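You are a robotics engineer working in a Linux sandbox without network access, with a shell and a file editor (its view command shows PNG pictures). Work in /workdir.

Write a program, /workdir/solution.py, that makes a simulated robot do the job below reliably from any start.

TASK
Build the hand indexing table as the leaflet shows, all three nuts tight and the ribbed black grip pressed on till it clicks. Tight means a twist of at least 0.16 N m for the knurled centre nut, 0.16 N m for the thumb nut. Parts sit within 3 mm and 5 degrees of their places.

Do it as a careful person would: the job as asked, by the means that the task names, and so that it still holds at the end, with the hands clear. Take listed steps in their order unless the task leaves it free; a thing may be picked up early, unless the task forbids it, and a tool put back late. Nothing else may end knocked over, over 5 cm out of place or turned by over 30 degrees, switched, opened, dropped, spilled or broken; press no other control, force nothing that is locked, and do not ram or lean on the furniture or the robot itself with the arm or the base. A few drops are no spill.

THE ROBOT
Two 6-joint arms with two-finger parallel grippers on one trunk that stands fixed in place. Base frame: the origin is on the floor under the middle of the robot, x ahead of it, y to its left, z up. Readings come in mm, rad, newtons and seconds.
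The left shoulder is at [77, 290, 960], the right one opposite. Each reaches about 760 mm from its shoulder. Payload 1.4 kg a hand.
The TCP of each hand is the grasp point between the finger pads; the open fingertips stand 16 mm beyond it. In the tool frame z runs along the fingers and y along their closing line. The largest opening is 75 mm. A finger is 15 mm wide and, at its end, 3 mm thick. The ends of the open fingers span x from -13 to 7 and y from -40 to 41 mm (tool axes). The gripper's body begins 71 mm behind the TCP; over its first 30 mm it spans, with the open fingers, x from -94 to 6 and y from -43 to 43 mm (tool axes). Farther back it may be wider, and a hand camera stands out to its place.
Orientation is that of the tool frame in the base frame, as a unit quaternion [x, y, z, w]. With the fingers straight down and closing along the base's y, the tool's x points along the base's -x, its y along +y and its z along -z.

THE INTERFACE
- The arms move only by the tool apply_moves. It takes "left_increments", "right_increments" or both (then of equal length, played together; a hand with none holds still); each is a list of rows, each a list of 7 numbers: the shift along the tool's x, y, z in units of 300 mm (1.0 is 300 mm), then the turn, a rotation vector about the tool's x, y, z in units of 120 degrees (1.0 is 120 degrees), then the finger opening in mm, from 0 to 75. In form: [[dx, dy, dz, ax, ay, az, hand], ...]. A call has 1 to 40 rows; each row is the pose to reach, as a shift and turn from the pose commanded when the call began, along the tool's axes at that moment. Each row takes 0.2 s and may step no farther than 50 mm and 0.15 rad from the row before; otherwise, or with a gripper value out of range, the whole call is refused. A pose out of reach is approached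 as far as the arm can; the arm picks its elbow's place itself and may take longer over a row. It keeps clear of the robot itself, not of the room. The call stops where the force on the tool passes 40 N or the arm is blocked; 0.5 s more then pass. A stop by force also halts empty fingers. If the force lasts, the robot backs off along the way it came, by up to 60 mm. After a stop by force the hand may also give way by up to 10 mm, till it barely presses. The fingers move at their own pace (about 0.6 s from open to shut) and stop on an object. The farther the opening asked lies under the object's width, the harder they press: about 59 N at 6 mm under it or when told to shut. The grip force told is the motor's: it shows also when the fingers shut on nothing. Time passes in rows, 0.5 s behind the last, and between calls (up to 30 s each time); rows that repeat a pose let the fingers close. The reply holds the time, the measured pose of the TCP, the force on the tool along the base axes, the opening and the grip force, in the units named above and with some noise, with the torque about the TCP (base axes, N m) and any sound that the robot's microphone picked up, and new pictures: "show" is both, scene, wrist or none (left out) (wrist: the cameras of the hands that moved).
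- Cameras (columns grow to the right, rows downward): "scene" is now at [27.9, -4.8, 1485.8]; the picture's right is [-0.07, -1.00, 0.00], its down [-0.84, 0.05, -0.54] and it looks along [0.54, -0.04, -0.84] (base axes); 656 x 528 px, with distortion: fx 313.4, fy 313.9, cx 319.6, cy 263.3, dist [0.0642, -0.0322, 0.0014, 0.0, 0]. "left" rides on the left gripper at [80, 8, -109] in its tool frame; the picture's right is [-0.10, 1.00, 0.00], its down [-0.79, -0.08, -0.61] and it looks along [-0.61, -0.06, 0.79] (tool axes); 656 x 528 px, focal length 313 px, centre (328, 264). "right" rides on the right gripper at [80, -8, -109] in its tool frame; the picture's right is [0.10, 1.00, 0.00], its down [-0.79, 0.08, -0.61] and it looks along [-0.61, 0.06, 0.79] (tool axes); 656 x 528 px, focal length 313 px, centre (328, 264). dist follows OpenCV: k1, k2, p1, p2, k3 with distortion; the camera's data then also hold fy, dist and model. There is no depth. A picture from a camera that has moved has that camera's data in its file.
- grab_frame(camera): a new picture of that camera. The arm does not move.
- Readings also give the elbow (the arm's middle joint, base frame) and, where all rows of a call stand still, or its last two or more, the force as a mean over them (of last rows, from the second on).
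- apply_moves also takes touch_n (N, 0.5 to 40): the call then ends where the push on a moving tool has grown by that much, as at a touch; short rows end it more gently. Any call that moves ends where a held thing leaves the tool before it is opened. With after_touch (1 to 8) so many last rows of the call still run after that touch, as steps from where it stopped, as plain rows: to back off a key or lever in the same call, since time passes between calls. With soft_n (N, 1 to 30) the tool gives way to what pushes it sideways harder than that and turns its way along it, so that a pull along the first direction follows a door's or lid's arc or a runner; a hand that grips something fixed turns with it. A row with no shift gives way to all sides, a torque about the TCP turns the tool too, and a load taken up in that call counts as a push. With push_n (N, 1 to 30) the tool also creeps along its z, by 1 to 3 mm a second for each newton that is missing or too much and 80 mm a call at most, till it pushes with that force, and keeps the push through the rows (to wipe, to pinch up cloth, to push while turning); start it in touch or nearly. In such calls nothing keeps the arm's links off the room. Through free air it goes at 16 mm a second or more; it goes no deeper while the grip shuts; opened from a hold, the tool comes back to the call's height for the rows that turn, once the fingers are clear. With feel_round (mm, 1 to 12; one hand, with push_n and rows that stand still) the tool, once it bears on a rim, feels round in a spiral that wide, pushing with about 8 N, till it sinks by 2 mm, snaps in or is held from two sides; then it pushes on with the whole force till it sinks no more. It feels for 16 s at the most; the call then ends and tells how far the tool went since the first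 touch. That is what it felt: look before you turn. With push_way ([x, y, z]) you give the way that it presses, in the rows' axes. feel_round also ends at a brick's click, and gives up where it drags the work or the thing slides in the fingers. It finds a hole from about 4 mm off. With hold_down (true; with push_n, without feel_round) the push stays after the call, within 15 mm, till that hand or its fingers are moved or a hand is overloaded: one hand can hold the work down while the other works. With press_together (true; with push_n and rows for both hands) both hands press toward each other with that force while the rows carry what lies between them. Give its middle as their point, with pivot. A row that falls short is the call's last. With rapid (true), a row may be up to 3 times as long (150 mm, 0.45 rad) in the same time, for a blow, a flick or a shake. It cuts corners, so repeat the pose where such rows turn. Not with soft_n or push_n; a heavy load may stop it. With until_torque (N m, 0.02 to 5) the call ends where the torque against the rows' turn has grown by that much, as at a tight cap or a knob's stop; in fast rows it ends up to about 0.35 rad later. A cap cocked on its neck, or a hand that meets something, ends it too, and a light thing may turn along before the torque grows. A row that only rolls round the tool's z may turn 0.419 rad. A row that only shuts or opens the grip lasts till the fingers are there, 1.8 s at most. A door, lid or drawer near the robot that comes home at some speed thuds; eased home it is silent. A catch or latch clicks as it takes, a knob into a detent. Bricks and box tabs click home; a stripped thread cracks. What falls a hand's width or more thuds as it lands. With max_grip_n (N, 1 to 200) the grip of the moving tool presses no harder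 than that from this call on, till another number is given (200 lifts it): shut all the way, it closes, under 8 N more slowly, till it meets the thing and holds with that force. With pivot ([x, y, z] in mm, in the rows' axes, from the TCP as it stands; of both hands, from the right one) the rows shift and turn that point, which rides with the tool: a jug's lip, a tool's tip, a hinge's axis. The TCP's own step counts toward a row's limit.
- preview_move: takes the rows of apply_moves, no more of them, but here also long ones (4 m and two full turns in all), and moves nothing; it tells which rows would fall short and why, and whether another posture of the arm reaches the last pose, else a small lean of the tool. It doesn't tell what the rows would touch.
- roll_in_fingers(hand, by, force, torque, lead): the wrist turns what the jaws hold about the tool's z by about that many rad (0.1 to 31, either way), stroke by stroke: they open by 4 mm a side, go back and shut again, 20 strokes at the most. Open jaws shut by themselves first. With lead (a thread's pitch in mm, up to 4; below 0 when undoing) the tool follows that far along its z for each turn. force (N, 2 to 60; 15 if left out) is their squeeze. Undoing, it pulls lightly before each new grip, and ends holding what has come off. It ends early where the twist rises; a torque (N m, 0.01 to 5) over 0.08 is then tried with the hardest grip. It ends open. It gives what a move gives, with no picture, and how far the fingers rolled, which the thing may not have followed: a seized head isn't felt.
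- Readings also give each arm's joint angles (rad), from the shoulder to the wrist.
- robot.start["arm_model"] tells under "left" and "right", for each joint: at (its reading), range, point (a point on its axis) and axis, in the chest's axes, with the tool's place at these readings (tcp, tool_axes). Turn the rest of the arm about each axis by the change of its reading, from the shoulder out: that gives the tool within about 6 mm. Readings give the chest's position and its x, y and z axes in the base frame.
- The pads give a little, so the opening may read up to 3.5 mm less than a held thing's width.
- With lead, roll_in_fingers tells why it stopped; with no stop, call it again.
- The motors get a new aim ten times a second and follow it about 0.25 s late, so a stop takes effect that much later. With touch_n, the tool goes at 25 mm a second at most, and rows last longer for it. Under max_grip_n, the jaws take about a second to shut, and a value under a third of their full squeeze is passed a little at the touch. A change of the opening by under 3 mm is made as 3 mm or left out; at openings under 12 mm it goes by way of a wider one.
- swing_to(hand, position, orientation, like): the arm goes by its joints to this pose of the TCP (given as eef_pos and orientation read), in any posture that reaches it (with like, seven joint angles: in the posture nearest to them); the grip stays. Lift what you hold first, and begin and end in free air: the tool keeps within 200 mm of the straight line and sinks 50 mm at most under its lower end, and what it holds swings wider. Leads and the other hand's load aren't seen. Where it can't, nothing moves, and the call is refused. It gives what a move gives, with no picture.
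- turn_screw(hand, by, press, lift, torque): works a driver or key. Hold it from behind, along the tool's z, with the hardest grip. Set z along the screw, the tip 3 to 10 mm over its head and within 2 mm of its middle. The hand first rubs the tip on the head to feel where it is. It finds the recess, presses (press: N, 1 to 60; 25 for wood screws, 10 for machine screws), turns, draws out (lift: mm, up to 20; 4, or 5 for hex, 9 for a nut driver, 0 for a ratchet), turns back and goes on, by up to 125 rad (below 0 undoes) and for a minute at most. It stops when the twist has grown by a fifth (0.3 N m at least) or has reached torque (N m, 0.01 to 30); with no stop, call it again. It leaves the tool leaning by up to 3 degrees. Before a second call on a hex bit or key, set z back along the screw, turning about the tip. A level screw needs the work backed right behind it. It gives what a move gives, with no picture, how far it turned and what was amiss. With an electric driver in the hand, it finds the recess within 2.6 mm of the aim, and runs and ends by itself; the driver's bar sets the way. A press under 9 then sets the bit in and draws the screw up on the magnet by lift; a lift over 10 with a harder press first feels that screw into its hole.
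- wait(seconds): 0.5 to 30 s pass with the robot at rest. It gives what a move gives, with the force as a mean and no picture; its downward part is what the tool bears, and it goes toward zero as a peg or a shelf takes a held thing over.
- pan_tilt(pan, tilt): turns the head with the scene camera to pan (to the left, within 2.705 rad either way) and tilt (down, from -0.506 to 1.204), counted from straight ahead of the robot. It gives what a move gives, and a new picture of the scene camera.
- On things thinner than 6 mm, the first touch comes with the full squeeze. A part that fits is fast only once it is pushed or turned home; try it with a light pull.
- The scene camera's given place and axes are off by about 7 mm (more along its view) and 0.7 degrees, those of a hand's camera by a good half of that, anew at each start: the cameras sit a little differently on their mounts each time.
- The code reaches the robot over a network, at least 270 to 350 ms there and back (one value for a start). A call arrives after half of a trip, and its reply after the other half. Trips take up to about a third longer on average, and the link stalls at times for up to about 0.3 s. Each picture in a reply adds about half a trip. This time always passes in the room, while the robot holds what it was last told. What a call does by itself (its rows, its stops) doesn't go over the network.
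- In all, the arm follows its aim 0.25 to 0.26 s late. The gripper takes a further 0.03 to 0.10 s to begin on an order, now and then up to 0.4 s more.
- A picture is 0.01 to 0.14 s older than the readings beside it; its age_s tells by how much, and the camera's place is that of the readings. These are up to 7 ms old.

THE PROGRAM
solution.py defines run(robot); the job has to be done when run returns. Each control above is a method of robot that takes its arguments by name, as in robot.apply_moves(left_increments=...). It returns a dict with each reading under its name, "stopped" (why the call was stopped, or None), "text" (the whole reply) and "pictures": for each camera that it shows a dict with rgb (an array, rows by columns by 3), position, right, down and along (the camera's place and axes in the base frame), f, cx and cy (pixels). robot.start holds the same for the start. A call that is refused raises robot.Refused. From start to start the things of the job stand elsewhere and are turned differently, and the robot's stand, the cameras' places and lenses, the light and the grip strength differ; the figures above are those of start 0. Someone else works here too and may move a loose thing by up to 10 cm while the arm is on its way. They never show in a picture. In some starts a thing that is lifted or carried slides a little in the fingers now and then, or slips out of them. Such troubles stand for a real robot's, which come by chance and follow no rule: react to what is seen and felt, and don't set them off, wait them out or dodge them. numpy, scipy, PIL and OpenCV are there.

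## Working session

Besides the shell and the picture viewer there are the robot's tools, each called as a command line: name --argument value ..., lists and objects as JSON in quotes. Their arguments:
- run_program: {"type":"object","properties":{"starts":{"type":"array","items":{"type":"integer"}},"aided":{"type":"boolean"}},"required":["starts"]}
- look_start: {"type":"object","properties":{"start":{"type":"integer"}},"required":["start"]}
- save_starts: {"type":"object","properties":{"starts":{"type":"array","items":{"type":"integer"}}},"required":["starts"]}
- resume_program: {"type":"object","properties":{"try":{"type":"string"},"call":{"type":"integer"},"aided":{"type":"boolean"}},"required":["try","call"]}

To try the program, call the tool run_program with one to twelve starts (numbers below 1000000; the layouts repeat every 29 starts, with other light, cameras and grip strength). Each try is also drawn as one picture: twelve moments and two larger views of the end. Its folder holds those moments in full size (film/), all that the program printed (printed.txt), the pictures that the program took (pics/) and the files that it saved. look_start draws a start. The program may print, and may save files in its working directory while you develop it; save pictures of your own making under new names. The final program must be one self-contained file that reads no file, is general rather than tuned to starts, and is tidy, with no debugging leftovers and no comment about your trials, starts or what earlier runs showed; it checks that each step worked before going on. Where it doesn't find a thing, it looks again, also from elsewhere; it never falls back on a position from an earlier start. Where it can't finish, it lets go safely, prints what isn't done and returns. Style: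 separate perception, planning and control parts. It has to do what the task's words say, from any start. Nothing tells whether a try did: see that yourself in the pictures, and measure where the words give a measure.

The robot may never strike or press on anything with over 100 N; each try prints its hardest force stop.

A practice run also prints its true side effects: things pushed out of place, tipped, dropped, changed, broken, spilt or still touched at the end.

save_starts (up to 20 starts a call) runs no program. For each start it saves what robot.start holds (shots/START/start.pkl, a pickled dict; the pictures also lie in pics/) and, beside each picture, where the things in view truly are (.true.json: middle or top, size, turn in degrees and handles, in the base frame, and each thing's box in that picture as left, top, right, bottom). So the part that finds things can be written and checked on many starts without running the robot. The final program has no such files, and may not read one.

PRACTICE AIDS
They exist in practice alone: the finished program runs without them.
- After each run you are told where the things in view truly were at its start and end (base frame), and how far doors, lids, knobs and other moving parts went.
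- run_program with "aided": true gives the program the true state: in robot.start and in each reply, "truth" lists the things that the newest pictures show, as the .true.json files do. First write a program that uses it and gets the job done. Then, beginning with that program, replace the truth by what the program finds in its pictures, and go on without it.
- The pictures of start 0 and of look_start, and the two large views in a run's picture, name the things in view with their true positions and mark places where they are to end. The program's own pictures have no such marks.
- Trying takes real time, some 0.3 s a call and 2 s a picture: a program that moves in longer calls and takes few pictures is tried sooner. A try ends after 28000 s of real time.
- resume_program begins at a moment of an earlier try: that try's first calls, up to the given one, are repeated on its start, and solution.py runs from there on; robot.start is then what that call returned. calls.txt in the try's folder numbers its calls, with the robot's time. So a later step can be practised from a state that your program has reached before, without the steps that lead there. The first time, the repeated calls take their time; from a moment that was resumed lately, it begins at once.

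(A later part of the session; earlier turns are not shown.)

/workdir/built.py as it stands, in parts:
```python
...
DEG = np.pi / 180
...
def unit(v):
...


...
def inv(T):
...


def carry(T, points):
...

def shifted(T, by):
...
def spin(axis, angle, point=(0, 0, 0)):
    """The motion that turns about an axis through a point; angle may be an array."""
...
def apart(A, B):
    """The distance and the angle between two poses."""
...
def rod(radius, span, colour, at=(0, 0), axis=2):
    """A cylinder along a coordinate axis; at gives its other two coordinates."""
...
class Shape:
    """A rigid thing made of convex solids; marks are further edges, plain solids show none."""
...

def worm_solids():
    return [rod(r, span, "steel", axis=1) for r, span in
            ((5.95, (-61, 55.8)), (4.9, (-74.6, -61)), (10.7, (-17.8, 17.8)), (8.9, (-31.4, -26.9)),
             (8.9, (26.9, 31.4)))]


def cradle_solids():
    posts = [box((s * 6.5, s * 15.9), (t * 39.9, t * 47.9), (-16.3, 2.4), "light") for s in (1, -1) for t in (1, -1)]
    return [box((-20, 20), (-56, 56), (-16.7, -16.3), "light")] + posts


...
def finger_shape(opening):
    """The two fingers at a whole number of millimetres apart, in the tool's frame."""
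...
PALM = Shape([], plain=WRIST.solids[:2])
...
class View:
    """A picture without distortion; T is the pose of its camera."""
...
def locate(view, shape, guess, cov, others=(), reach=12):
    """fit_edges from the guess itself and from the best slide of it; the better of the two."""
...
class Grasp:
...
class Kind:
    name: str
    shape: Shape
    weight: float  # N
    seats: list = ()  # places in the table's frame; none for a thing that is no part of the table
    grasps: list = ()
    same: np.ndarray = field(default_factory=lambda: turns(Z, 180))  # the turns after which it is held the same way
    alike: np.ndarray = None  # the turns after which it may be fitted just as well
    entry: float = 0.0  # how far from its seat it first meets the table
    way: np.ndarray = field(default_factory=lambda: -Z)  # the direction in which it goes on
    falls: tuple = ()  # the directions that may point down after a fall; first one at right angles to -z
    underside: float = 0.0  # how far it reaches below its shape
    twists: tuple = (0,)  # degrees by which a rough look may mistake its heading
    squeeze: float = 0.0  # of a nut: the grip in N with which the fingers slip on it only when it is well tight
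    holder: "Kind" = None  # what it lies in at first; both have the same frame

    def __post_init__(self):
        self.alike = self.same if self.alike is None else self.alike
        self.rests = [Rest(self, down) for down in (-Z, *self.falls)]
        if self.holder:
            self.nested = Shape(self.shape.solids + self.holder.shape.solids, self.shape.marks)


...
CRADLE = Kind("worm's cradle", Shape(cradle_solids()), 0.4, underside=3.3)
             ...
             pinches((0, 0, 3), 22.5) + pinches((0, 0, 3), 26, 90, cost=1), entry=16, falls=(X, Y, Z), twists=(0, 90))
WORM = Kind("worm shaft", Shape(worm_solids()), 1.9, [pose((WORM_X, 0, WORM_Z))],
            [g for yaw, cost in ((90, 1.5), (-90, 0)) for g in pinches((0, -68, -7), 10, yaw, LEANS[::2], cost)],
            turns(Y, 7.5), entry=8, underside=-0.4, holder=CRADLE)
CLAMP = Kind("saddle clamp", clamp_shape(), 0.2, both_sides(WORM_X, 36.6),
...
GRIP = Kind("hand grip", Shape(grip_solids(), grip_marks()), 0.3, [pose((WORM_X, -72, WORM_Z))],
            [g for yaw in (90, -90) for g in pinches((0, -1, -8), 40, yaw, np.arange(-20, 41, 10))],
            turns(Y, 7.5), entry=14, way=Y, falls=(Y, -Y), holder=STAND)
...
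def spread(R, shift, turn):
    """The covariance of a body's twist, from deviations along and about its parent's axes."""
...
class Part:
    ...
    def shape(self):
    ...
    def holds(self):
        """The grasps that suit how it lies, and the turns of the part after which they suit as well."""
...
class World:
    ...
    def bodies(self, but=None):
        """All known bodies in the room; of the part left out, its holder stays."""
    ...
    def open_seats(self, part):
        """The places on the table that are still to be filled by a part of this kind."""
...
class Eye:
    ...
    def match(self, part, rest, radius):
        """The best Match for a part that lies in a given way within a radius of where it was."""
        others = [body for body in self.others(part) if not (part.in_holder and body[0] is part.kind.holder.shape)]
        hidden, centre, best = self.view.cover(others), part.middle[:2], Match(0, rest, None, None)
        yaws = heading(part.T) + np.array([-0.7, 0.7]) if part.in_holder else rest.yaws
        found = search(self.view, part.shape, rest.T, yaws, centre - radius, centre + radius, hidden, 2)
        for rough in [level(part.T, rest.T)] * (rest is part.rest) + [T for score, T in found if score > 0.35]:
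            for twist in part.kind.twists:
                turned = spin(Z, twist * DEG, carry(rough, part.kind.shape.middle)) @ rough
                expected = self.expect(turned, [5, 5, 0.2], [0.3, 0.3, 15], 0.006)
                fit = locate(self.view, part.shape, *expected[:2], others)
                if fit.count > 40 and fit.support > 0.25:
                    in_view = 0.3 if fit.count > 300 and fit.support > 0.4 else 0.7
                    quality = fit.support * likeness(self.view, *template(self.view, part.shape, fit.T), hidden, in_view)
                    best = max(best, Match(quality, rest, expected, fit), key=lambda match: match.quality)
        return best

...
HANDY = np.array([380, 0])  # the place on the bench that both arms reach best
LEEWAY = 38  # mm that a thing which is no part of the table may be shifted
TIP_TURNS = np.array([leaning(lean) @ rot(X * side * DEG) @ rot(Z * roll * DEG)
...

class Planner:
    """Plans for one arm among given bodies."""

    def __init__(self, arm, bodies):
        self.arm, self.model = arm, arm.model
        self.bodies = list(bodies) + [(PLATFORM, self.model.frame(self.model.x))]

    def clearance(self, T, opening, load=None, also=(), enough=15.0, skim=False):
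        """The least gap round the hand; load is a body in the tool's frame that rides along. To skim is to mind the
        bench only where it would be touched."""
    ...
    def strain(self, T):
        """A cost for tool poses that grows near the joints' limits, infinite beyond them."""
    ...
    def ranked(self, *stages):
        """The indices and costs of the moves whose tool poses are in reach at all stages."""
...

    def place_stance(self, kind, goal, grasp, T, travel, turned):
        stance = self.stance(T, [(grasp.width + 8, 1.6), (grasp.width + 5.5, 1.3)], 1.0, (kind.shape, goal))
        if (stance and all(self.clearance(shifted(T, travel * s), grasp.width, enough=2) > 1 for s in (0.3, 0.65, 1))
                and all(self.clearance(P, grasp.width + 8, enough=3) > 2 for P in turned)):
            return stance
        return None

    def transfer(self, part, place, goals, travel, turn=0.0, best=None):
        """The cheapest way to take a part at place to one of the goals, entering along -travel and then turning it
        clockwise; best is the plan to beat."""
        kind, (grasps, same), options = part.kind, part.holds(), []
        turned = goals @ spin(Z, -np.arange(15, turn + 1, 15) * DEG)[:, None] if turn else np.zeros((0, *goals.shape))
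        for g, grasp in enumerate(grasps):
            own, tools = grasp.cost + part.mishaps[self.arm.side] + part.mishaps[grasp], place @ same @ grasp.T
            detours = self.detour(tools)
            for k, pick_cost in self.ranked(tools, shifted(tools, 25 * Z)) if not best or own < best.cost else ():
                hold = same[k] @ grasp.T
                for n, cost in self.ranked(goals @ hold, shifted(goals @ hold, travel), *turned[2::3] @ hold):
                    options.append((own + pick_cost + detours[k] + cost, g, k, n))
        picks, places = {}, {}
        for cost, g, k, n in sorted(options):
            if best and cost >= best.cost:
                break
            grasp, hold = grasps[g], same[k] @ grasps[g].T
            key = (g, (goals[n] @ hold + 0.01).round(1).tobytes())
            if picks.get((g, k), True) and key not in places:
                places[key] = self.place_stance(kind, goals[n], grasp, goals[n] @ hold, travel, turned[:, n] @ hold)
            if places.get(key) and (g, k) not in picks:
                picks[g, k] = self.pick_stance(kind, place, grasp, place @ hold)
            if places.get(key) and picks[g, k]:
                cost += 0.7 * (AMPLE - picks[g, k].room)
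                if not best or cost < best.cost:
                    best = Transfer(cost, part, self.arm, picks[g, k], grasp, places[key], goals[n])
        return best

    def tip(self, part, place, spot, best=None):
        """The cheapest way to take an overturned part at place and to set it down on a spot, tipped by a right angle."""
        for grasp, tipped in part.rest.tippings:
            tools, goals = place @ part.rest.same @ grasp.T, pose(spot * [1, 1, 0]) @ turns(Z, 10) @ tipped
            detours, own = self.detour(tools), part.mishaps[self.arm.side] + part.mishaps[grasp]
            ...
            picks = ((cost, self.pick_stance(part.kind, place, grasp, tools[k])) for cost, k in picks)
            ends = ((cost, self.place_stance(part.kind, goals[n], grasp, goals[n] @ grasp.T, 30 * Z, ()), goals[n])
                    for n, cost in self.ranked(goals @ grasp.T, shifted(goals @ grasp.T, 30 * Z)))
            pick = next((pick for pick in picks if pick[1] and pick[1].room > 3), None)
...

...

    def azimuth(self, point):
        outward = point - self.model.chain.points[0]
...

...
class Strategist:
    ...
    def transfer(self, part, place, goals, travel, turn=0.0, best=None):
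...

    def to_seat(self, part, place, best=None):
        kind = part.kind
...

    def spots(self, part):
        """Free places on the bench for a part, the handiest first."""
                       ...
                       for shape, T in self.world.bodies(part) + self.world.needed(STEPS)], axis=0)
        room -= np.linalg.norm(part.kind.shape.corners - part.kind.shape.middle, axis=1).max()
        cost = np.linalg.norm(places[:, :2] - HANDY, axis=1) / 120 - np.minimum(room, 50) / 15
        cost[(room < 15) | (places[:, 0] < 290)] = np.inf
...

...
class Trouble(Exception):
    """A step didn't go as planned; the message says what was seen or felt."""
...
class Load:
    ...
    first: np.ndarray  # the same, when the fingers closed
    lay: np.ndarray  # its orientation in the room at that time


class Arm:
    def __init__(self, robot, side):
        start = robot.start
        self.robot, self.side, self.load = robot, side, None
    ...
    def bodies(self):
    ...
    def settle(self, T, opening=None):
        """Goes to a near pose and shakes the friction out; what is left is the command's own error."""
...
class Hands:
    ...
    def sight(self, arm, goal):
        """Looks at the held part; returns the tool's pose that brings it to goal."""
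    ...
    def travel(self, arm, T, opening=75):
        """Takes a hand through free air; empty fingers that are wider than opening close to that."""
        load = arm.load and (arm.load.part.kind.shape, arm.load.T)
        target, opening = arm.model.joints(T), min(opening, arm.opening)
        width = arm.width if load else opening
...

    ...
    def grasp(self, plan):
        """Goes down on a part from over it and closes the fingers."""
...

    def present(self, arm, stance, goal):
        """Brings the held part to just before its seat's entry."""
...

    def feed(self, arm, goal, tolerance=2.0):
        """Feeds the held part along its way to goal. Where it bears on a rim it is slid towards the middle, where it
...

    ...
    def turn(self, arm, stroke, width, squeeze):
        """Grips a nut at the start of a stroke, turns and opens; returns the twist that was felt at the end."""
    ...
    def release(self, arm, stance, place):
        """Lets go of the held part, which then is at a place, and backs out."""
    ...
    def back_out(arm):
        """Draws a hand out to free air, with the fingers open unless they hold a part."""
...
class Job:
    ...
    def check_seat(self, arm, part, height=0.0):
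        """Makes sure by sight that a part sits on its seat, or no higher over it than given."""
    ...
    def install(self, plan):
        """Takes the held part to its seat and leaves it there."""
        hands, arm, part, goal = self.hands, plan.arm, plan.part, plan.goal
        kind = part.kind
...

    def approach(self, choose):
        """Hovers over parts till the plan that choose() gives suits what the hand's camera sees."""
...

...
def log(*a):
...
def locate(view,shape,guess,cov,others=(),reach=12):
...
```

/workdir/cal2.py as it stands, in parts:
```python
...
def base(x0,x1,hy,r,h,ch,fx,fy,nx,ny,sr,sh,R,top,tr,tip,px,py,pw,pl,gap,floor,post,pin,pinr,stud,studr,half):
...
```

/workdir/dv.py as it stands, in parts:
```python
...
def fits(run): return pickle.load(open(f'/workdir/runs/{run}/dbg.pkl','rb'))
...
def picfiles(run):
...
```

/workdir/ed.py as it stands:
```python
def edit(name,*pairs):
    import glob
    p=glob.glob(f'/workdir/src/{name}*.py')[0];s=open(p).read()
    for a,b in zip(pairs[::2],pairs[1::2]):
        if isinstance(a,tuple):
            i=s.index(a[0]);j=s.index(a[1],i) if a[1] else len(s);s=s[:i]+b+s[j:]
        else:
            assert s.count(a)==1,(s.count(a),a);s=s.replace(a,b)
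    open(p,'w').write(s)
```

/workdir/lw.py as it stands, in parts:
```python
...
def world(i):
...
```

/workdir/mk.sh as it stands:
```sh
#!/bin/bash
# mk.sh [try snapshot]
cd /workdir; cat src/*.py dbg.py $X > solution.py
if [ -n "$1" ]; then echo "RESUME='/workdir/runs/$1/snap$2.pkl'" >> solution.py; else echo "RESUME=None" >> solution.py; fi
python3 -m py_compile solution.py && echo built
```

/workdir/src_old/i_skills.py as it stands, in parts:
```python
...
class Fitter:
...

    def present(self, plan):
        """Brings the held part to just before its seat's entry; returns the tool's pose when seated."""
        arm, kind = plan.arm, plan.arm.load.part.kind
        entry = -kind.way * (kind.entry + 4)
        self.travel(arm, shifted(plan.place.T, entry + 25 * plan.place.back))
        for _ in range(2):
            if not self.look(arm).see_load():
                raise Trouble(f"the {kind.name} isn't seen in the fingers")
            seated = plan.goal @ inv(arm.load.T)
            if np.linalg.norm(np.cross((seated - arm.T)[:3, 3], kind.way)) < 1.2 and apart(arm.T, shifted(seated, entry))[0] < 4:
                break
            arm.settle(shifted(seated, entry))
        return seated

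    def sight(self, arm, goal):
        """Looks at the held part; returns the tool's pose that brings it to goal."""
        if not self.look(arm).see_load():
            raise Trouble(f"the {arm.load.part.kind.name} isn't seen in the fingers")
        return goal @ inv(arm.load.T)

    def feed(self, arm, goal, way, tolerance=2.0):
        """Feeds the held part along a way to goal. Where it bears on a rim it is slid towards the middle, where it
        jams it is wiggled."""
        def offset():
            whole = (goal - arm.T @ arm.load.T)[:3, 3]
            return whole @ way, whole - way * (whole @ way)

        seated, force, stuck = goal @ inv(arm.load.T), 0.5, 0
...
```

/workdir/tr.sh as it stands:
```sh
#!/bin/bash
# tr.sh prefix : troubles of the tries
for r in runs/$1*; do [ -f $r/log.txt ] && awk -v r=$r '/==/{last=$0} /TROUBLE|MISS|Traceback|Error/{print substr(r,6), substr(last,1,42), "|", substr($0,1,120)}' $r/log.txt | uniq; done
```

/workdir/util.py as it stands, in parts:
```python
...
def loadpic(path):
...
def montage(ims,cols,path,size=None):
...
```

```bash
cd /workdir; export OMP_NUM_THREADS=1 OPENBLAS_NUM_THREADS=1; cat > t8.py <<'E'
from dv import *
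for run in sorted(os.listdir('runs')):
    if run<'028' or not os.path.exists(f'runs/{run}/dbg.pkl'): continue
    F,R=fits(run);out=[]
    for x in F:
        if x['what']=='see_load' and x['name']=='worm shaft':
            T=x['mount']@x['T'];p=carry(T,[0,-68,0]);a=T[:3,1];out.append(f"{x['n']}:{x['support']:.2f} {p[0]:.1f},{p[1]:.1f},{p[2]:.1f} p{np.arcsin(a[2])/DEG:.0f} y{np.arcsin(a[1])/DEG:.1f} |")
    if out: print(run[2:],*out[:5])
E
python3 t8.py
```

```text
8_start21 144:0.41 -1.0,0.2,6.1 p-10 y0.1 | 146:0.42 -1.6,0.2,6.7 p-10 y-0.0 | 149:0.41 -1.6,0.1,6.9 p-10 y-0.0 | 151:0.40 -1.9,-0.1,7.4 p-10 y0.4 | 153:0.42 -1.6,0.2,6.9 p-10 y-0.1 |
8_start23 131:0.50 0.3,-0.0,9.8 p-0 y-0.5 | 133:0.48 0.1,0.0,10.2 p-0 y-0.9 | 136:0.46 0.1,0.1,10.2 p-0 y-0.9 |
8_start24 142:0.38 -1.3,0.0,7.9 p-11 y-0.7 | 144:0.47 -1.1,0.0,7.9 p-11 y-0.6 | 147:0.42 -0.8,0.0,7.4 p-11 y-0.3 |
8_start25 128:0.47 0.4,0.1,7.1 p0 y-0.3 | 130:0.52 0.4,0.0,6.9 p0 y-0.2 | 133:0.46 0.8,0.1,6.6 p-0 y-0.2 |
8_start26 161:0.11 0.2,0.4,15.6 p-4 y-0.2 |
0_start62 213:0.44 -1.4,-4.4,15.0 p54 y4.1 | 215:0.40 -0.2,-0.5,10.3 p20 y0.1 | 217:0.34 -0.1,-0.5,10.3 p20 y0.2 | 220:0.37 -0.2,-0.9,10.2 p20 y0.5 |
0_start64 226:0.48 2.0,0.2,8.6 p11 y0.3 | 228:0.50 2.1,0.3,8.6 p10 y-0.1 | 230:0.46 2.0,0.1,8.8 p10 y0.1 | 232:0.44 2.1,0.2,8.5 p11 y-0.2 | 234:0.43 2.1,0.3,8.6 p12 y-0.1 |
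0_start66 179:0.52 -1.9,0.3,7.8 p2 y0.4 | 181:0.48 -1.4,0.4,7.1 p0 y0.1 | 183:0.48 -1.5,0.3,7.2 p0 y0.3 | 186:0.54 -1.5,0.3,7.3 p-0 y0.3 |
0_start70 156:0.42 -2.0,0.1,13.0 p20 y0.2 | 158:0.43 -1.1,-0.3,11.6 p20 y0.4 | 160:0.41 -1.5,-0.2,12.2 p20 y0.3 | 163:0.35 -0.6,0.2,10.4 p26 y0.4 | 165:0.36 -1.3,-0.2,11.2 p26 y1.0 |
0_start78 166:0.41 1.4,0.0,10.8 p-20 y0.1 | 168:0.49 1.6,0.0,10.7 p-20 y0.1 | 170:0.49 1.7,0.0,10.6 p-20 y0.1 | 172:0.47 1.7,0.0,10.7 p-20 y0.1 |
2_start78 209:0.38 -1.5,0.0,10.0 p-9 y-1.4 | 211:0.39 0.6,-0.2,10.8 p-3 y-0.2 | 213:0.45 0.6,-0.2,10.9 p-4 y-0.1 | 216:0.44 2.3,0.1,8.2 p-5 y-0.3 |
3_start29 203:0.47 -0.0,-0.1,7.0 p1 y0.4 | 205:0.44 -0.1,0.1,7.0 p0 y-0.3 | 207:0.40 1.2,-0.1,5.3 p-5 y-0.2 | 210:0.43 -0.3,0.2,7.0 p-4 y-0.6 | 213:0.38 -0.7,-0.0,7.4 p-2 y0.3 |
3_start31 178:0.37 1.7,-0.1,9.0 p1 y-0.5 | 180:0.39 1.9,-0.2,9.5 p14 y-0.1 | 182:0.41 1.9,-0.2,9.7 p8 y-0.3 | 185:0.42 1.9,-0.3,9.5 p9 y-0.4 | 187:0.44 2.0,-0.1,9.2 p8 y-0.5 |
3_start33 199:0.58 -1.5,-0.3,6.8 p29 y1.0 | 201:0.62 -3.7,-0.2,6.6 p39 y0.1 | 203:0.62 -4.9,-0.1,8.1 p38 y0.0 | 206:0.59 -4.0,-0.2,6.9 p39 y0.2 | 208:0.60 -4.5,-0.2,7.6 p38 y-0.1 |
3_start35 312:0.39 -0.1,-0.0,10.0 p20 y1.1 | 314:0.44 1.5,0.2,8.9 p17 y-0.4 | 316:0.45 1.5,0.2,8.9 p17 y-0.5 | 319:0.36 1.5,0.0,9.8 p21 y-0.1 | 334:0.36 0.9,0.0,8.0 p12 y0.1 |
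3_start37 204:0.51 0.1,0.3,10.8 p-0 y-0.8 | 206:0.48 -0.1,0.0,11.2 p-1 y-0.3 | 208:0.48 0.0,0.1,11.0 p-1 y-0.3 | 211:0.47 0.2,0.1,10.7 p-1 y-0.3 | 213:0.46 0.2,0.1,10.7 p-1 y-0.3 |
3_start62 204:0.36 -2.1,-0.4,11.7 p20 y-0.0 | 206:0.43 -1.7,-0.6,11.2 p19 y-0.3 | 208:0.37 -0.7,-1.1,9.7 p19 y0.4 | 211:0.42 -0.8,-1.1,9.9 p19 y0.4 | 213:0.40 -1.0,-1.1,10.1 p19 y0.4 |
```

```bash
cd /workdir; export OMP_NUM_THREADS=1 OPENBLAS_NUM_THREADS=1; cat > t9.py <<'E'
from dv import *
ims=[]
for run,ns in (('033_start35',(328,337)),('033_start31',(178,180)),('033_start33',(199,201))):
    for n in ns:
        _,fn,rep=picfiles(run)[n];im=cv2.imread(fn)[0:300,255:405];ims.append(cv2.resize(im,None,fx=2.2*.8*1.0+0.9,fy=2.2*.8+0.9,interpolation=cv2.INTER_CUBIC)[:, 70:330])
montage(ims,6,'m.png')
E
python3 t9.py
```

```text
(no output)
```

View /workdir/m.png

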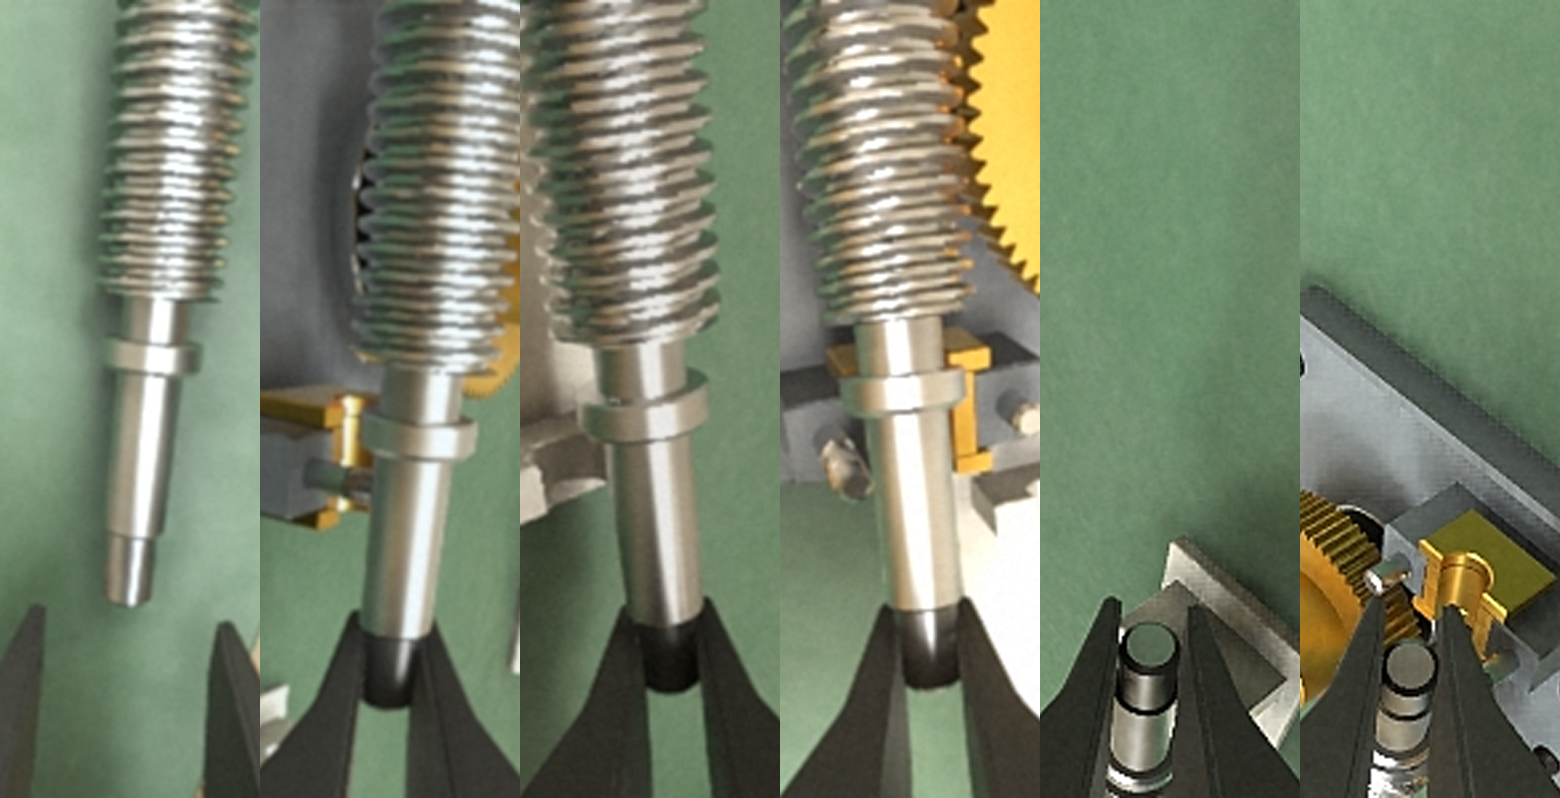

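```bash
cd /workdir; export OMP_NUM_THREADS=1 OPENBLAS_NUM_THREADS=1; cat > t9.py <<'E'
from dv import *
import copy as cp
A=WORM.shape;e=A.edges;thr=(np.abs(e[:,1])<18)&(np.hypot(e[:,0],e[:,2])>10)
B=cp.copy(A);B.edges=e[~thr]
C=cp.copy(A);C.edges=e[~(thr&(np.abs(e[:,1])<17.7))]
for run in ['033_start35','033_start31','033_start29','030_start70','032_start78']:
    F,R=fits(run)
    for x in F:
        if x['name']=='worm shaft' and x['what'] in('see_load','see_part') and x['n']<350 and x['support']>.2:
            _,fn,rep=picfiles(run)[x['n']];v=View(util.loadpic(fn));tool=inv(x['mount']);hand=[(finger_shape(round(x['width'])),tool),(PALM,tool)];out=[]
            for S in (A,B,C):
                cov=spread((x['mount']@x['T'])[:3,:3],[4,.7,4],[2,8,2]) if x['what']=='see_load' else spread((x['cam']@x['T'])[:3,:3],[5,5,1],[.3,.3,5])
                f=locate(v,S,x['T'],cov,hand);T=x['mount']@f.T;p=carry(T,[0,-68,0]);out.append(f"{f.support:.2f} n{f.count} {p[0]:5.1f},{p[2]:5.1f} p{np.arcsin(T[2,1])/DEG:5.1f} |")
            print(run[4:],x['n'],x['what'][4:],*out)
E
python3 t9.py
```

```text
start35 312 load 0.38 n308  -0.1, 10.0 p 19.8 | 0.42 n172  -0.3, 10.1 p 19.6 | 0.37 n243  -0.2, 10.0 p 19.5 |
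start35 314 load 0.44 n296   1.5,  8.9 p 17.2 | 0.45 n164   1.0,  9.5 p 19.9 | 0.43 n234   1.5,  8.8 p 17.2 |
start35 316 load 0.45 n296   1.5,  8.9 p 17.2 | 0.44 n169   1.0,  9.4 p 19.9 | 0.44 n236   1.5,  8.9 p 17.2 |
start35 319 load 0.35 n310   1.6,  9.6 p 20.9 | 0.38 n181   1.9,  8.8 p 21.2 | 0.35 n252   1.6,  9.6 p 20.9 |
start35 324 part 0.30 n337  -0.7, 85.0 p 11.5 | 0.33 n201  -0.4, 84.2 p 11.4 | 0.29 n275  -0.5, 84.6 p 11.4 |
start35 326 part 0.28 n319   3.7, 82.3 p 10.0 | 0.33 n184   4.0, 80.4 p 10.2 | 0.30 n260   3.7, 82.4 p 10.1 |
start35 328 part 0.34 n280   4.1, 38.5 p  9.8 | 0.40 n185   3.9, 39.0 p  9.8 | 0.39 n220   4.1, 38.5 p  9.8 |
start35 334 load 0.36 n274   0.9,  8.0 p 12.0 | 0.48 n162   1.0,  7.8 p 11.7 | 0.44 n215   0.8,  8.0 p 12.1 |
start35 337 load 0.38 n271   1.1,  7.8 p 10.7 | 0.52 n160   1.2,  7.7 p 10.7 | 0.47 n214   0.9,  8.1 p 11.6 |
start35 340 load 0.34 n272   0.9,  7.3 p  3.0 | 0.50 n153   2.4,  5.5 p  1.2 | 0.38 n212   0.7,  7.5 p  3.4 |
start35 342 load 0.34 n274   0.1,  8.0 p  5.1 | 0.44 n156   0.5,  7.5 p  4.6 | 0.39 n215   0.2,  7.9 p  5.0 |
start35 347 part 0.24 n322   1.0, 77.5 p 10.3 | 0.27 n194   0.9, 77.2 p 10.3 | 0.23 n262   1.0, 77.5 p 10.3 |
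start35 349 part 0.27 n447 -10.0, 87.7 p  0.5 | 0.30 n314 -10.1, 87.9 p  0.5 | 0.29 n387 -10.0, 87.6 p  0.5 |
start31 178 load 0.37 n231   1.5,  9.3 p  1.6 | 0.48 n155   1.4,  9.5 p  1.9 | 0.45 n181   1.4,  9.4 p  1.8 |
start31 180 load 0.39 n262   1.9,  9.6 p 14.1 | 0.50 n163   1.9,  9.6 p 14.3 | 0.48 n208   1.8,  9.6 p 14.6 |
start31 182 load 0.41 n238   1.9,  9.6 p  8.1 | 0.54 n160   1.9,  9.6 p  7.6 | 0.48 n187   1.9,  9.4 p  9.2 |
start31 185 load 0.44 n239   1.8,  9.5 p  9.4 | 0.55 n160   1.8,  9.6 p  9.2 | 0.53 n188   1.8,  9.5 p  9.4 |
start31 187 load 0.44 n238   2.0,  9.3 p  8.6 | 0.54 n161   2.0,  9.3 p  8.8 | 0.52 n187   1.9,  9.3 p  8.7 |
start29 203 load 0.47 n230  -0.1,  7.0 p  0.7 | 0.60 n148   0.1,  6.7 p  0.4 | 0.57 n175  -0.1,  7.0 p  0.2 |
start29 205 load 0.44 n229   0.1,  6.8 p -0.1 | 0.60 n148  -0.3,  7.3 p  0.9 | 0.54 n174  -0.3,  7.3 p  0.7 |
start29 207 load 0.40 n224   1.3,  5.2 p -5.1 | 0.48 n148  -0.3,  7.0 p -2.8 | 0.45 n171  -0.2,  7.0 p -3.3 |
start29 210 load 0.42 n226  -0.2,  7.0 p -3.7 | 0.52 n148  -0.4,  7.2 p -2.7 | 0.50 n171  -0.3,  7.1 p -3.6 |
start29 213 load 0.34 n224   0.7,  5.8 p -3.7 | 0.43 n146  -0.5,  7.2 p -2.2 | 0.36 n172  -0.4,  7.1 p -2.6 |
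start70 156 load 0.42 n122  -2.1, 13.1 p 19.6 | 0.44 n98  -1.7, 12.6 p 19.5 | 0.42 n120  -2.2, 13.3 p 19.5 |
start70 158 load 0.43 n129  -1.3, 11.9 p 20.1 | 0.46 n104  -1.0, 11.5 p 20.2 | 0.44 n130  -1.3, 11.9 p 20.1 |
start70 160 load 0.42 n125  -1.7, 12.5 p 19.9 | 0.40 n118  -0.9, 11.0 p 20.4 | 0.42 n124  -1.5, 12.1 p 20.0 |
start70 163 load 0.33 n127   1.5,  7.9 p 26.6 | 0.34 n93   2.1,  6.9 p 24.3 | 0.33 n127   1.5,  7.9 p 26.6 |
start70 165 load 0.37 n113   1.7,  7.4 p 26.9 | 0.37 n112   1.7,  7.6 p 26.4 | 0.37 n113   1.7,  7.4 p 26.9 |
start70 168 load 0.31 n178  -4.0,  9.4 p 63.8 | 0.36 n115   1.7, 12.1 p 58.5 | 0.31 n160   1.3, 12.7 p 58.4 |
start78 209 load 0.37 n294  -1.1,  9.5 p -8.9 | 0.44 n173  -2.4, 11.2 p -7.8 | 0.41 n234  -1.0,  9.3 p -8.9 |
start78 211 load 0.40 n286   0.6, 10.7 p -3.7 | 0.56 n154   1.4,  9.4 p -3.6 | 0.45 n226   0.5, 10.8 p -3.0 |
start78 213 load 0.45 n286   0.5, 10.9 p -3.6 | 0.61 n155   1.7,  9.1 p -4.1 | 0.53 n226   0.5, 10.9 p -3.6 |
start78 216 load 0.45 n285   2.3,  8.2 p -4.6 | 0.60 n154   1.6,  9.3 p -3.9 | 0.53 n223   2.3,  8.3 p -4.4 |
```

```bash
cd /workdir; export OMP_NUM_THREADS=1 OPENBLAS_NUM_THREADS=1
python3 - <<'E'
from ed import edit
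edit('b',('def worm_solids():','def cradle_solids'),'''def worm_shape():
    """The thread's outline is too jagged to serve as an edge."""
    spans = ((5.95, (-61, 55.8)), (4.9, (-74.6, -61)), (8.9, (-31.4, -26.9)), (8.9, (26.9, 31.4)))
    return Shape([rod(r, span, "steel", axis=1) for r, span in spans], plain=[rod(10.7, (-17.8, 17.8), "steel", axis=1)])


''')
edit('d','Kind("worm shaft", Shape(worm_solids()), 1.9','Kind("worm shaft", worm_shape(), 1.9','entry=8, underside=-0.4, holder=CRADLE)','entry=8, underside=-0.4, crispness=0.7, holder=CRADLE)',
'''    squeeze: float = 0.0''','''    crispness: float = 1.0  # how clearly its edges show on the bench
    squeeze: float = 0.0''',
'''            self.nested = Shape(self.shape.solids + self.holder.shape.solids, self.shape.marks)
''','''            self.nested = Shape(self.shape.solids + self.holder.shape.solids, self.shape.marks)
''')
edit('f','''                fit = locate(self.view, part.shape, *expected[:2], others)
                if fit.count > 40''','''                fit = locate(self.view, part.shape, *expected[:2], others)
                fit = fit._replace(support=fit.support / (1 if part.in_holder else part.kind.crispness))
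                if fit.count > 40''')
edit('g','''    def place_stance(self, kind, goal, grasp, T, travel, turned):
        stance''','''    def place_stance(self, kind, goal, grasp, travel, turned=()):
        """The stance for leaving a part at goal, coming along -travel; turned are tool poses that follow."""
        T = goal @ grasp.T
        stance''',
'''        kind, (grasps, same), options = part.kind, part.holds(), []
        turned = goals @ spin(Z, -np.arange(15, turn + 1, 15) * DEG)[:, None] if turn else np.zeros((0, *goals.shape))
''','''        kind, (grasps, same), turned, options = part.kind, part.holds(), screwed(goals, turn), []
''',
'''self.place_stance(kind, goals[n], grasp, goals[n] @ hold, travel, turned[:, n] @ hold)''','''self.place_stance(kind, goals[n] @ same[k], grasp, travel, turned[:, n] @ hold)''',
'''self.place_stance(part.kind, goals[n], grasp, goals[n] @ grasp.T, 30 * Z, ()), goals[n])''','''self.place_stance(part.kind, goals[n], grasp, 30 * Z), goals[n])''',
'''class Planner:
''','''def screwed(poses, degrees):
    """For every 15 of so many degrees, the poses after that much of a clockwise turn."""
    angles = np.arange(15, degrees + 1, 15) * DEG
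    return poses @ spin(Z, -angles)[:, None] if degrees else np.zeros((0, *poses.shape))


class Planner:
''',
'''    def azimuth(self, point):''','''    def lead_in(self, T, opening, load):
        """A tool pose a little off T from which a load has the freest straight way to it."""
        def room(way):
            return min(self.clearance(shifted(T, d * way), opening, load, enough=3) for d in (8, 16, 25))

        ways = [way for way in (Z, unit(Z - T[:3, 2]), -T[:3, 2]) if np.isfinite(self.strain(shifted(T, 25 * way)))]
        return shifted(T, 25 * max(ways, key=room, default=0.3 * Z))

    def azimuth(self, point):''',
('    def to_seat(self, part, place','    def spots(self'),'''    def seats(self, part):
        """The poses in which a part may be fitted, the way back from them, and the degrees that it is then turned."""
        kind = part.kind
        goals = np.vstack([seat @ kind.alike for seat in self.world.open_seats(part)])
        return goals, -kind.way * (kind.entry + 5), 90 * bool(kind.squeeze)

    def to_seat(self, part, place, best=None):
        return self.transfer(part, place, *self.seats(part), best)

    def amend(self, plan):
        """The plan with a goal and a stance that suit how the part now sits in the fingers, or None."""
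        planner, load = Planner(plan.arm, self.world.bodies(plan.part)), plan.arm.load
        (goals, travel, turn), grasp = self.seats(plan.part), Grasp(inv(load.T), plan.grasp.width, 0)
        tools, turned = goals @ grasp.T, screwed(goals, turn) @ grasp.T
        for n, _ in planner.ranked(tools, shifted(tools, travel), *turned[2::3]):
            stance = planner.place_stance(plan.part.kind, goals[n], grasp, travel, turned[:, n])
            if stance:
                return plan._replace(place=stance, goal=goals[n])
        return None

''',
'''        room -= np.linalg.norm(part.kind.shape.corners - part.kind.shape.middle, axis=1).max()
''','''        room = np.minimum(room, places[:, 0] - self.world.base[0, 3] + APRON)
        room -= np.linalg.norm(part.kind.shape.corners - part.kind.shape.middle, axis=1).max()
''',
'''LEEWAY = 38''','''APRON = 265  # mm of bench before the spindle
LEEWAY = 38''')
edit('i',('    def present(self, arm','    def feed(self'),'''    def present(self, plan):
        """Brings the held part to just before its seat's entry; returns the plan, amended if the part has slid."""
        arm, kind = plan.arm, plan.part.kind
        entry, planner, settled = -kind.way * (kind.entry + 4), self.planner(arm), 0
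        for _ in range(6):
            seated = self.sight(arm, plan.goal)
            slid = np.any(np.greater(apart(seated, plan.place.T), (4, 5 * DEG)))
            if slid and (planner.clearance(seated, arm.width + 5) < 0 or np.isinf(planner.strain(shifted(seated, entry)))):
                plan = self.strategist.amend(plan)
                log('   AMEND', plan is not None)
                if plan is None:
                    raise Trouble("it has slid too far in the fingers")
                seated = plan.place.T
            target = shifted(seated, entry)
            distance, angle = apart(arm.T, target)
            aside = np.linalg.norm(np.cross((target - arm.T)[:3, 3], kind.way))
            if distance > 38 or angle > 8 * DEG or (distance > 10 and planner.clearance(
                    shifted(target, (arm.T - target)[:3, 3] / 2), arm.width, arm.load.body, enough=1) < 0):
                self.travel(arm, planner.lead_in(target, arm.width, arm.load.body))
            elif settled < 2 and (aside > 1.2 or distance > 4):
                arm.settle(target)
                settled += 1
            else:
                return plan
        raise Trouble("it keeps sliding in the fingers")

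''',
'''        load = arm.load and (arm.load.part.kind.shape, arm.load.T)
        target''','''        load = arm.load and arm.load.body
        target''')
edit('h','''    lay: np.ndarray  # its orientation in the room at that time
''','''    lay: np.ndarray  # its orientation in the room at that time

    @property
    def body(self):
        return self.part.kind.shape, self.T
''')
edit('j',('''        hands, arm, part, goal = self.hands, plan.arm, plan.part, plan.goal''','''    def approach(self'''),'''        hands, arm, part, kind = self.hands, plan.arm, plan.part, plan.part.kind
        put_on = hands.start_nut if kind.squeeze else hands.press_on if kind is GRIP else hands.feed
        for attempt in range(3):
            if attempt or np.linalg.norm(np.cross((plan.goal - arm.T @ arm.load.T)[:3, 3], kind.way)) > 3:
                hands.back_out(arm)
                plan = hands.present(plan)
            arm.exit = plan.place._replace(T=shifted(plan.goal @ inv(arm.load.T), -kind.way * (kind.entry + 8)))
            try:
                put_on(arm, plan.goal)
                break
            except Miss as miss:
                log('MISS', miss)
                if attempt == 2:
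                    raise
        part.seat, part.rest = plan.goal, None
        hands.release(arm, plan.place._replace(back=Z) if kind.squeeze else plan.place, plan.goal)
        self.check_seat(arm, part, kind.entry if kind.squeeze else 0)

''')
E
grep -n "worm_solids\|place_stance" src/*.py; python3 sim.py 6 4 12
```

```text
src/g_planning.py:111:    def place_stance(self, kind, goal, grasp, travel, turned=()):
src/g_planning.py:138:                places[key] = self.place_stance(kind, goals[n] @ same[k], grasp, travel, turned[:, n] @ hold)
src/g_planning.py:154:            ends = ((cost, self.place_stance(part.kind, goals[n], grasp, 30 * Z), goals[n])
src/g_planning.py:285:            stance = planner.place_stance(plan.part.kind, goals[n], grasp, travel, turned[:, n])
6 16s/3s early DRAG[half shell r lean35 by[-74. -18.] r8.0] early DRAG[half shell l lean38 by[ 6. 92.] r8.0] beaL25 wheL20 STAGE[half shell r lean30 r6.0] sheL10 STAGE[half shell l lean30 r6.0] sheL15 shaR12 claL0 claL20 nutL10 nutR20 griR8 plaL20 nutL25
4 11s/2s DRAG[thrust bearing l lean30 by[24. -1.] r8.0] beaL40 wheL10 sheR30(r3.3) STAGE[half shell r lean30 r6.0] sheL10 shaR53 claL0 claL15 nutR35 nutL45 griR8 plaL20 nutL20
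12 11s/3s beaL20 wheL5 sheL10 sheL35 shaL62 claL20 DRAG[saddle clamp r lean55 by[-107.  -11.] r8.0] STAGE[saddle clamp r lean40 r6.0] claL0 nutL10 nutL15 griL12 plaL15 nutL15
```

```bash
cd /workdir; ls runs/033_start35/snap*.pkl | tr '\n' ' '; cat > x_lay.py <<'E'

# dev: forces a lay-down, or a low drop, once for some kinds
_present=Hands.present;_done=Counter()
LAYS={'worm shaft':1,'hand grip':1,'face plate':1,'centre nut':1}
def _p(self,plan):
    plan=_present(self,plan);name=plan.part.kind.name
    if _done[name]<LAYS.get(name,0):
        _done[name]+=1;raise Trouble('laid down on purpose')
    return plan
Hands.present=_p
E
n=$(ls runs/033_start35/snap*.pkl | sed 's/.*snap//;s/.pkl//' | sort -n | awk '$1<305' | tail -1); echo $n; X=x_lay.py ./mk.sh 033_start35 $n
```

```text
runs/033_start35/snap122.pkl runs/033_start35/snap138.pkl runs/033_start35/snap142.pkl runs/033_start35/snap193.pkl runs/033_start35/snap209.pkl runs/033_start35/snap226.pkl runs/033_start35/snap241.pkl runs/033_start35/snap245.pkl runs/033_start35/snap25.pkl runs/033_start35/snap260.pkl runs/033_start35/snap27.pkl runs/033_start35/snap275.pkl runs/033_start35/snap29.pkl runs/033_start35/snap302.pkl runs/033_start35/snap31.pkl runs/033_start35/snap33.pkl runs/033_start35/snap36.pkl runs/033_start35/snap38.pkl runs/033_start35/snap40.pkl runs/033_start35/snap42.pkl runs/033_start35/snap44.pkl runs/033_start35/snap46.pkl runs/033_start35/snap59.pkl runs/033_start35/snap72.pkl runs/033_start35/snap96.pkl 302
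built
```

resume_program --try "033_start35" --call 302

```text
start 35: the program ran to its end; ended at 1612 s after 287 calls; force stops 0; side effects: none; picture: runs/034_start35/film.png
truly, at the start (base frame, mm): thrust bearing middle [384.0, -12.0, 748.0], turned -23.0 degrees; worm wheel middle [580.0, 349.0, 755.0], turned 12.0 degrees; slotted face plate middle [531.0, 186.0, 753.0], turned 168.0 degrees; worm shaft middle [517.0, -106.0, 760.0], turned -3.0 degrees; half shell middle [678.0, -38.0, 748.0], turned -1.0 degrees; saddle clamp middle [404.0, 50.0, 748.0], turned -114.0 degrees; half shell middle [632.0, 84.0, 748.0], turned -34.0 degrees; saddle clamp middle [347.0, 141.0, 748.0], turned -111.0 degrees; thumb nut middle [391.0, -293.0, 747.0], turned -36.0 degrees; thumb nut middle [445.0, 4.0, 747.0], turned 178.0 degrees; knurled centre nut middle [330.0, 231.0, 747.0], turned -11.0 degrees; ribbed hand grip middle [440.0, -139.0, 764.0], turned -103.0 degrees; knob holder middle [439.0, -139.0, 744.0], turned -103.0 degrees; worm holder middle [518.0, -96.0, 751.0], turned -96.0 degrees; sample gear middle [455.0, -388.0, 749.0], turned -90.0 degrees
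truly, at the end (base frame, mm): worm wheel middle [555.0, 73.0, 786.0], turned -20.0 degrees; slotted face plate middle [531.0, 186.0, 753.0], turned 168.0 degrees; worm shaft middle [511.0, 63.0, 777.0], turned 0.0 degrees; half shell middle [512.0, 117.0, 769.0], turned 90.0 degrees; saddle clamp middle [511.0, 29.0, 785.0], turned -90.0 degrees; half shell middle [511.0, 29.0, 769.0], turned -90.0 degrees; saddle clamp middle [511.0, 117.0, 785.0], turned 90.0 degrees; thumb nut middle [494.0, 29.0, 800.0], turned 126.0 degrees; thumb nut middle [386.0, 9.0, 747.0], turned 24.0 degrees; knurled centre nut middle [330.0, 231.0, 747.0], turned -11.0 degrees; ribbed hand grip middle [440.0, -139.0, 764.0], turned -103.0 degrees; brown sample mailer left front ear middle [364.0, -563.0, 741.0], turned to -0.0 degrees (shut 90.0, open 0.0); sample gear middle [455.0, -388.0, 749.0], turned -90.0 degrees; brown sample mailer left inner wall middle [450.0, -487.0, 741.0], turned to 0.0 degrees (shut 90.0, open 0.0); brown sample mailer left wall top middle [450.0, -520.0, 741.0], turned to 0.0 degrees (shut 90.0, open 0.0); brown sample mailer left outer wall middle [450.0, -554.0, 741.0], turned to -0.0 degrees (shut 90.0, open 0.0)
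truly, parts that move: brown sample mailer left front ear turns from 90 (shut) to 0 (open) degrees: -0 at the start, -0 to -0 on the way, -0 at the end; brown sample mailer left inner wall turns from 90 (shut) to 0 (open) degrees: 0 at the start, 0 to 0 on the way, 0 at the end; brown sample mailer left wall top turns from 90 (shut) to 0 (open) degrees: 0 at the start, 0 to 0 on the way, 0 at the end; brown sample mailer left outer wall turns from 90 (shut) to 0 (open) degrees: -0 at the start, -0 to -0 on the way, -0 at the end
worm shaft: laid down on purpose
thumb nut: the left arm stopped: stopped in row 5 (left hand): the held thing left the tool; the commanded pose is now the measured one
thumb nut: it isn't seen in the fingers
thumb nut: it doesn't lie as it did a moment ago
thumb nut: it shows differently at each look
thumb nut: it shows differently at each look
thumb nut: it doesn't lie as it did a moment ago
thumb nut: it isn't where it was
thumb nut: it isn't where it was
thumb nut: it isn't where it was
thumb nut: it isn't where it was
thumb nut: given up
Not fitted: thumb nut, hand grip, face plate, centre nut
```

```bash
cd /workdir; ./tr.sh 034
```

```text
034_start35 [305] == worm shaft right final lean 12 t  | [316] TROUBLE laid down on purpose
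034_start35 [404] == thumb nut left final lean 5 t 101 | [411] TROUBLE the left arm stopped: stopped in row 5 (left hand): the held thing left the tool; the commanded pose is no
034_start35 [423] == thumb nut right final lean 20 t 1 | [429] TROUBLE it isn't seen in the fingers
034_start35 [510] == thumb nut right STAGE lean 46 t 1 | [512] TROUBLE it doesn't lie as it did a moment ago
034_start35 [516] == thumb nut right DRAG lean 5 t 137 | [537] TROUBLE it shows differently at each look
034_start35 [516] == thumb nut right DRAG lean 5 t 137 | [547] TROUBLE it shows differently at each look
034_start35 [555] == thumb nut left STAGE lean 46 t 14 | [557] TROUBLE it doesn't lie as it did a moment ago
034_start35 [555] == thumb nut left STAGE lean 46 t 14 | [564] TROUBLE it isn't where it was
034_start35 [555] == thumb nut left STAGE lean 46 t 14 | [572] TROUBLE it isn't where it was
034_start35 [555] == thumb nut left STAGE lean 46 t 14 | [580] TROUBLE it isn't where it was
034_start35 [555] == thumb nut left STAGE lean 46 t 14 | [588] TROUBLE it isn't where it was
```

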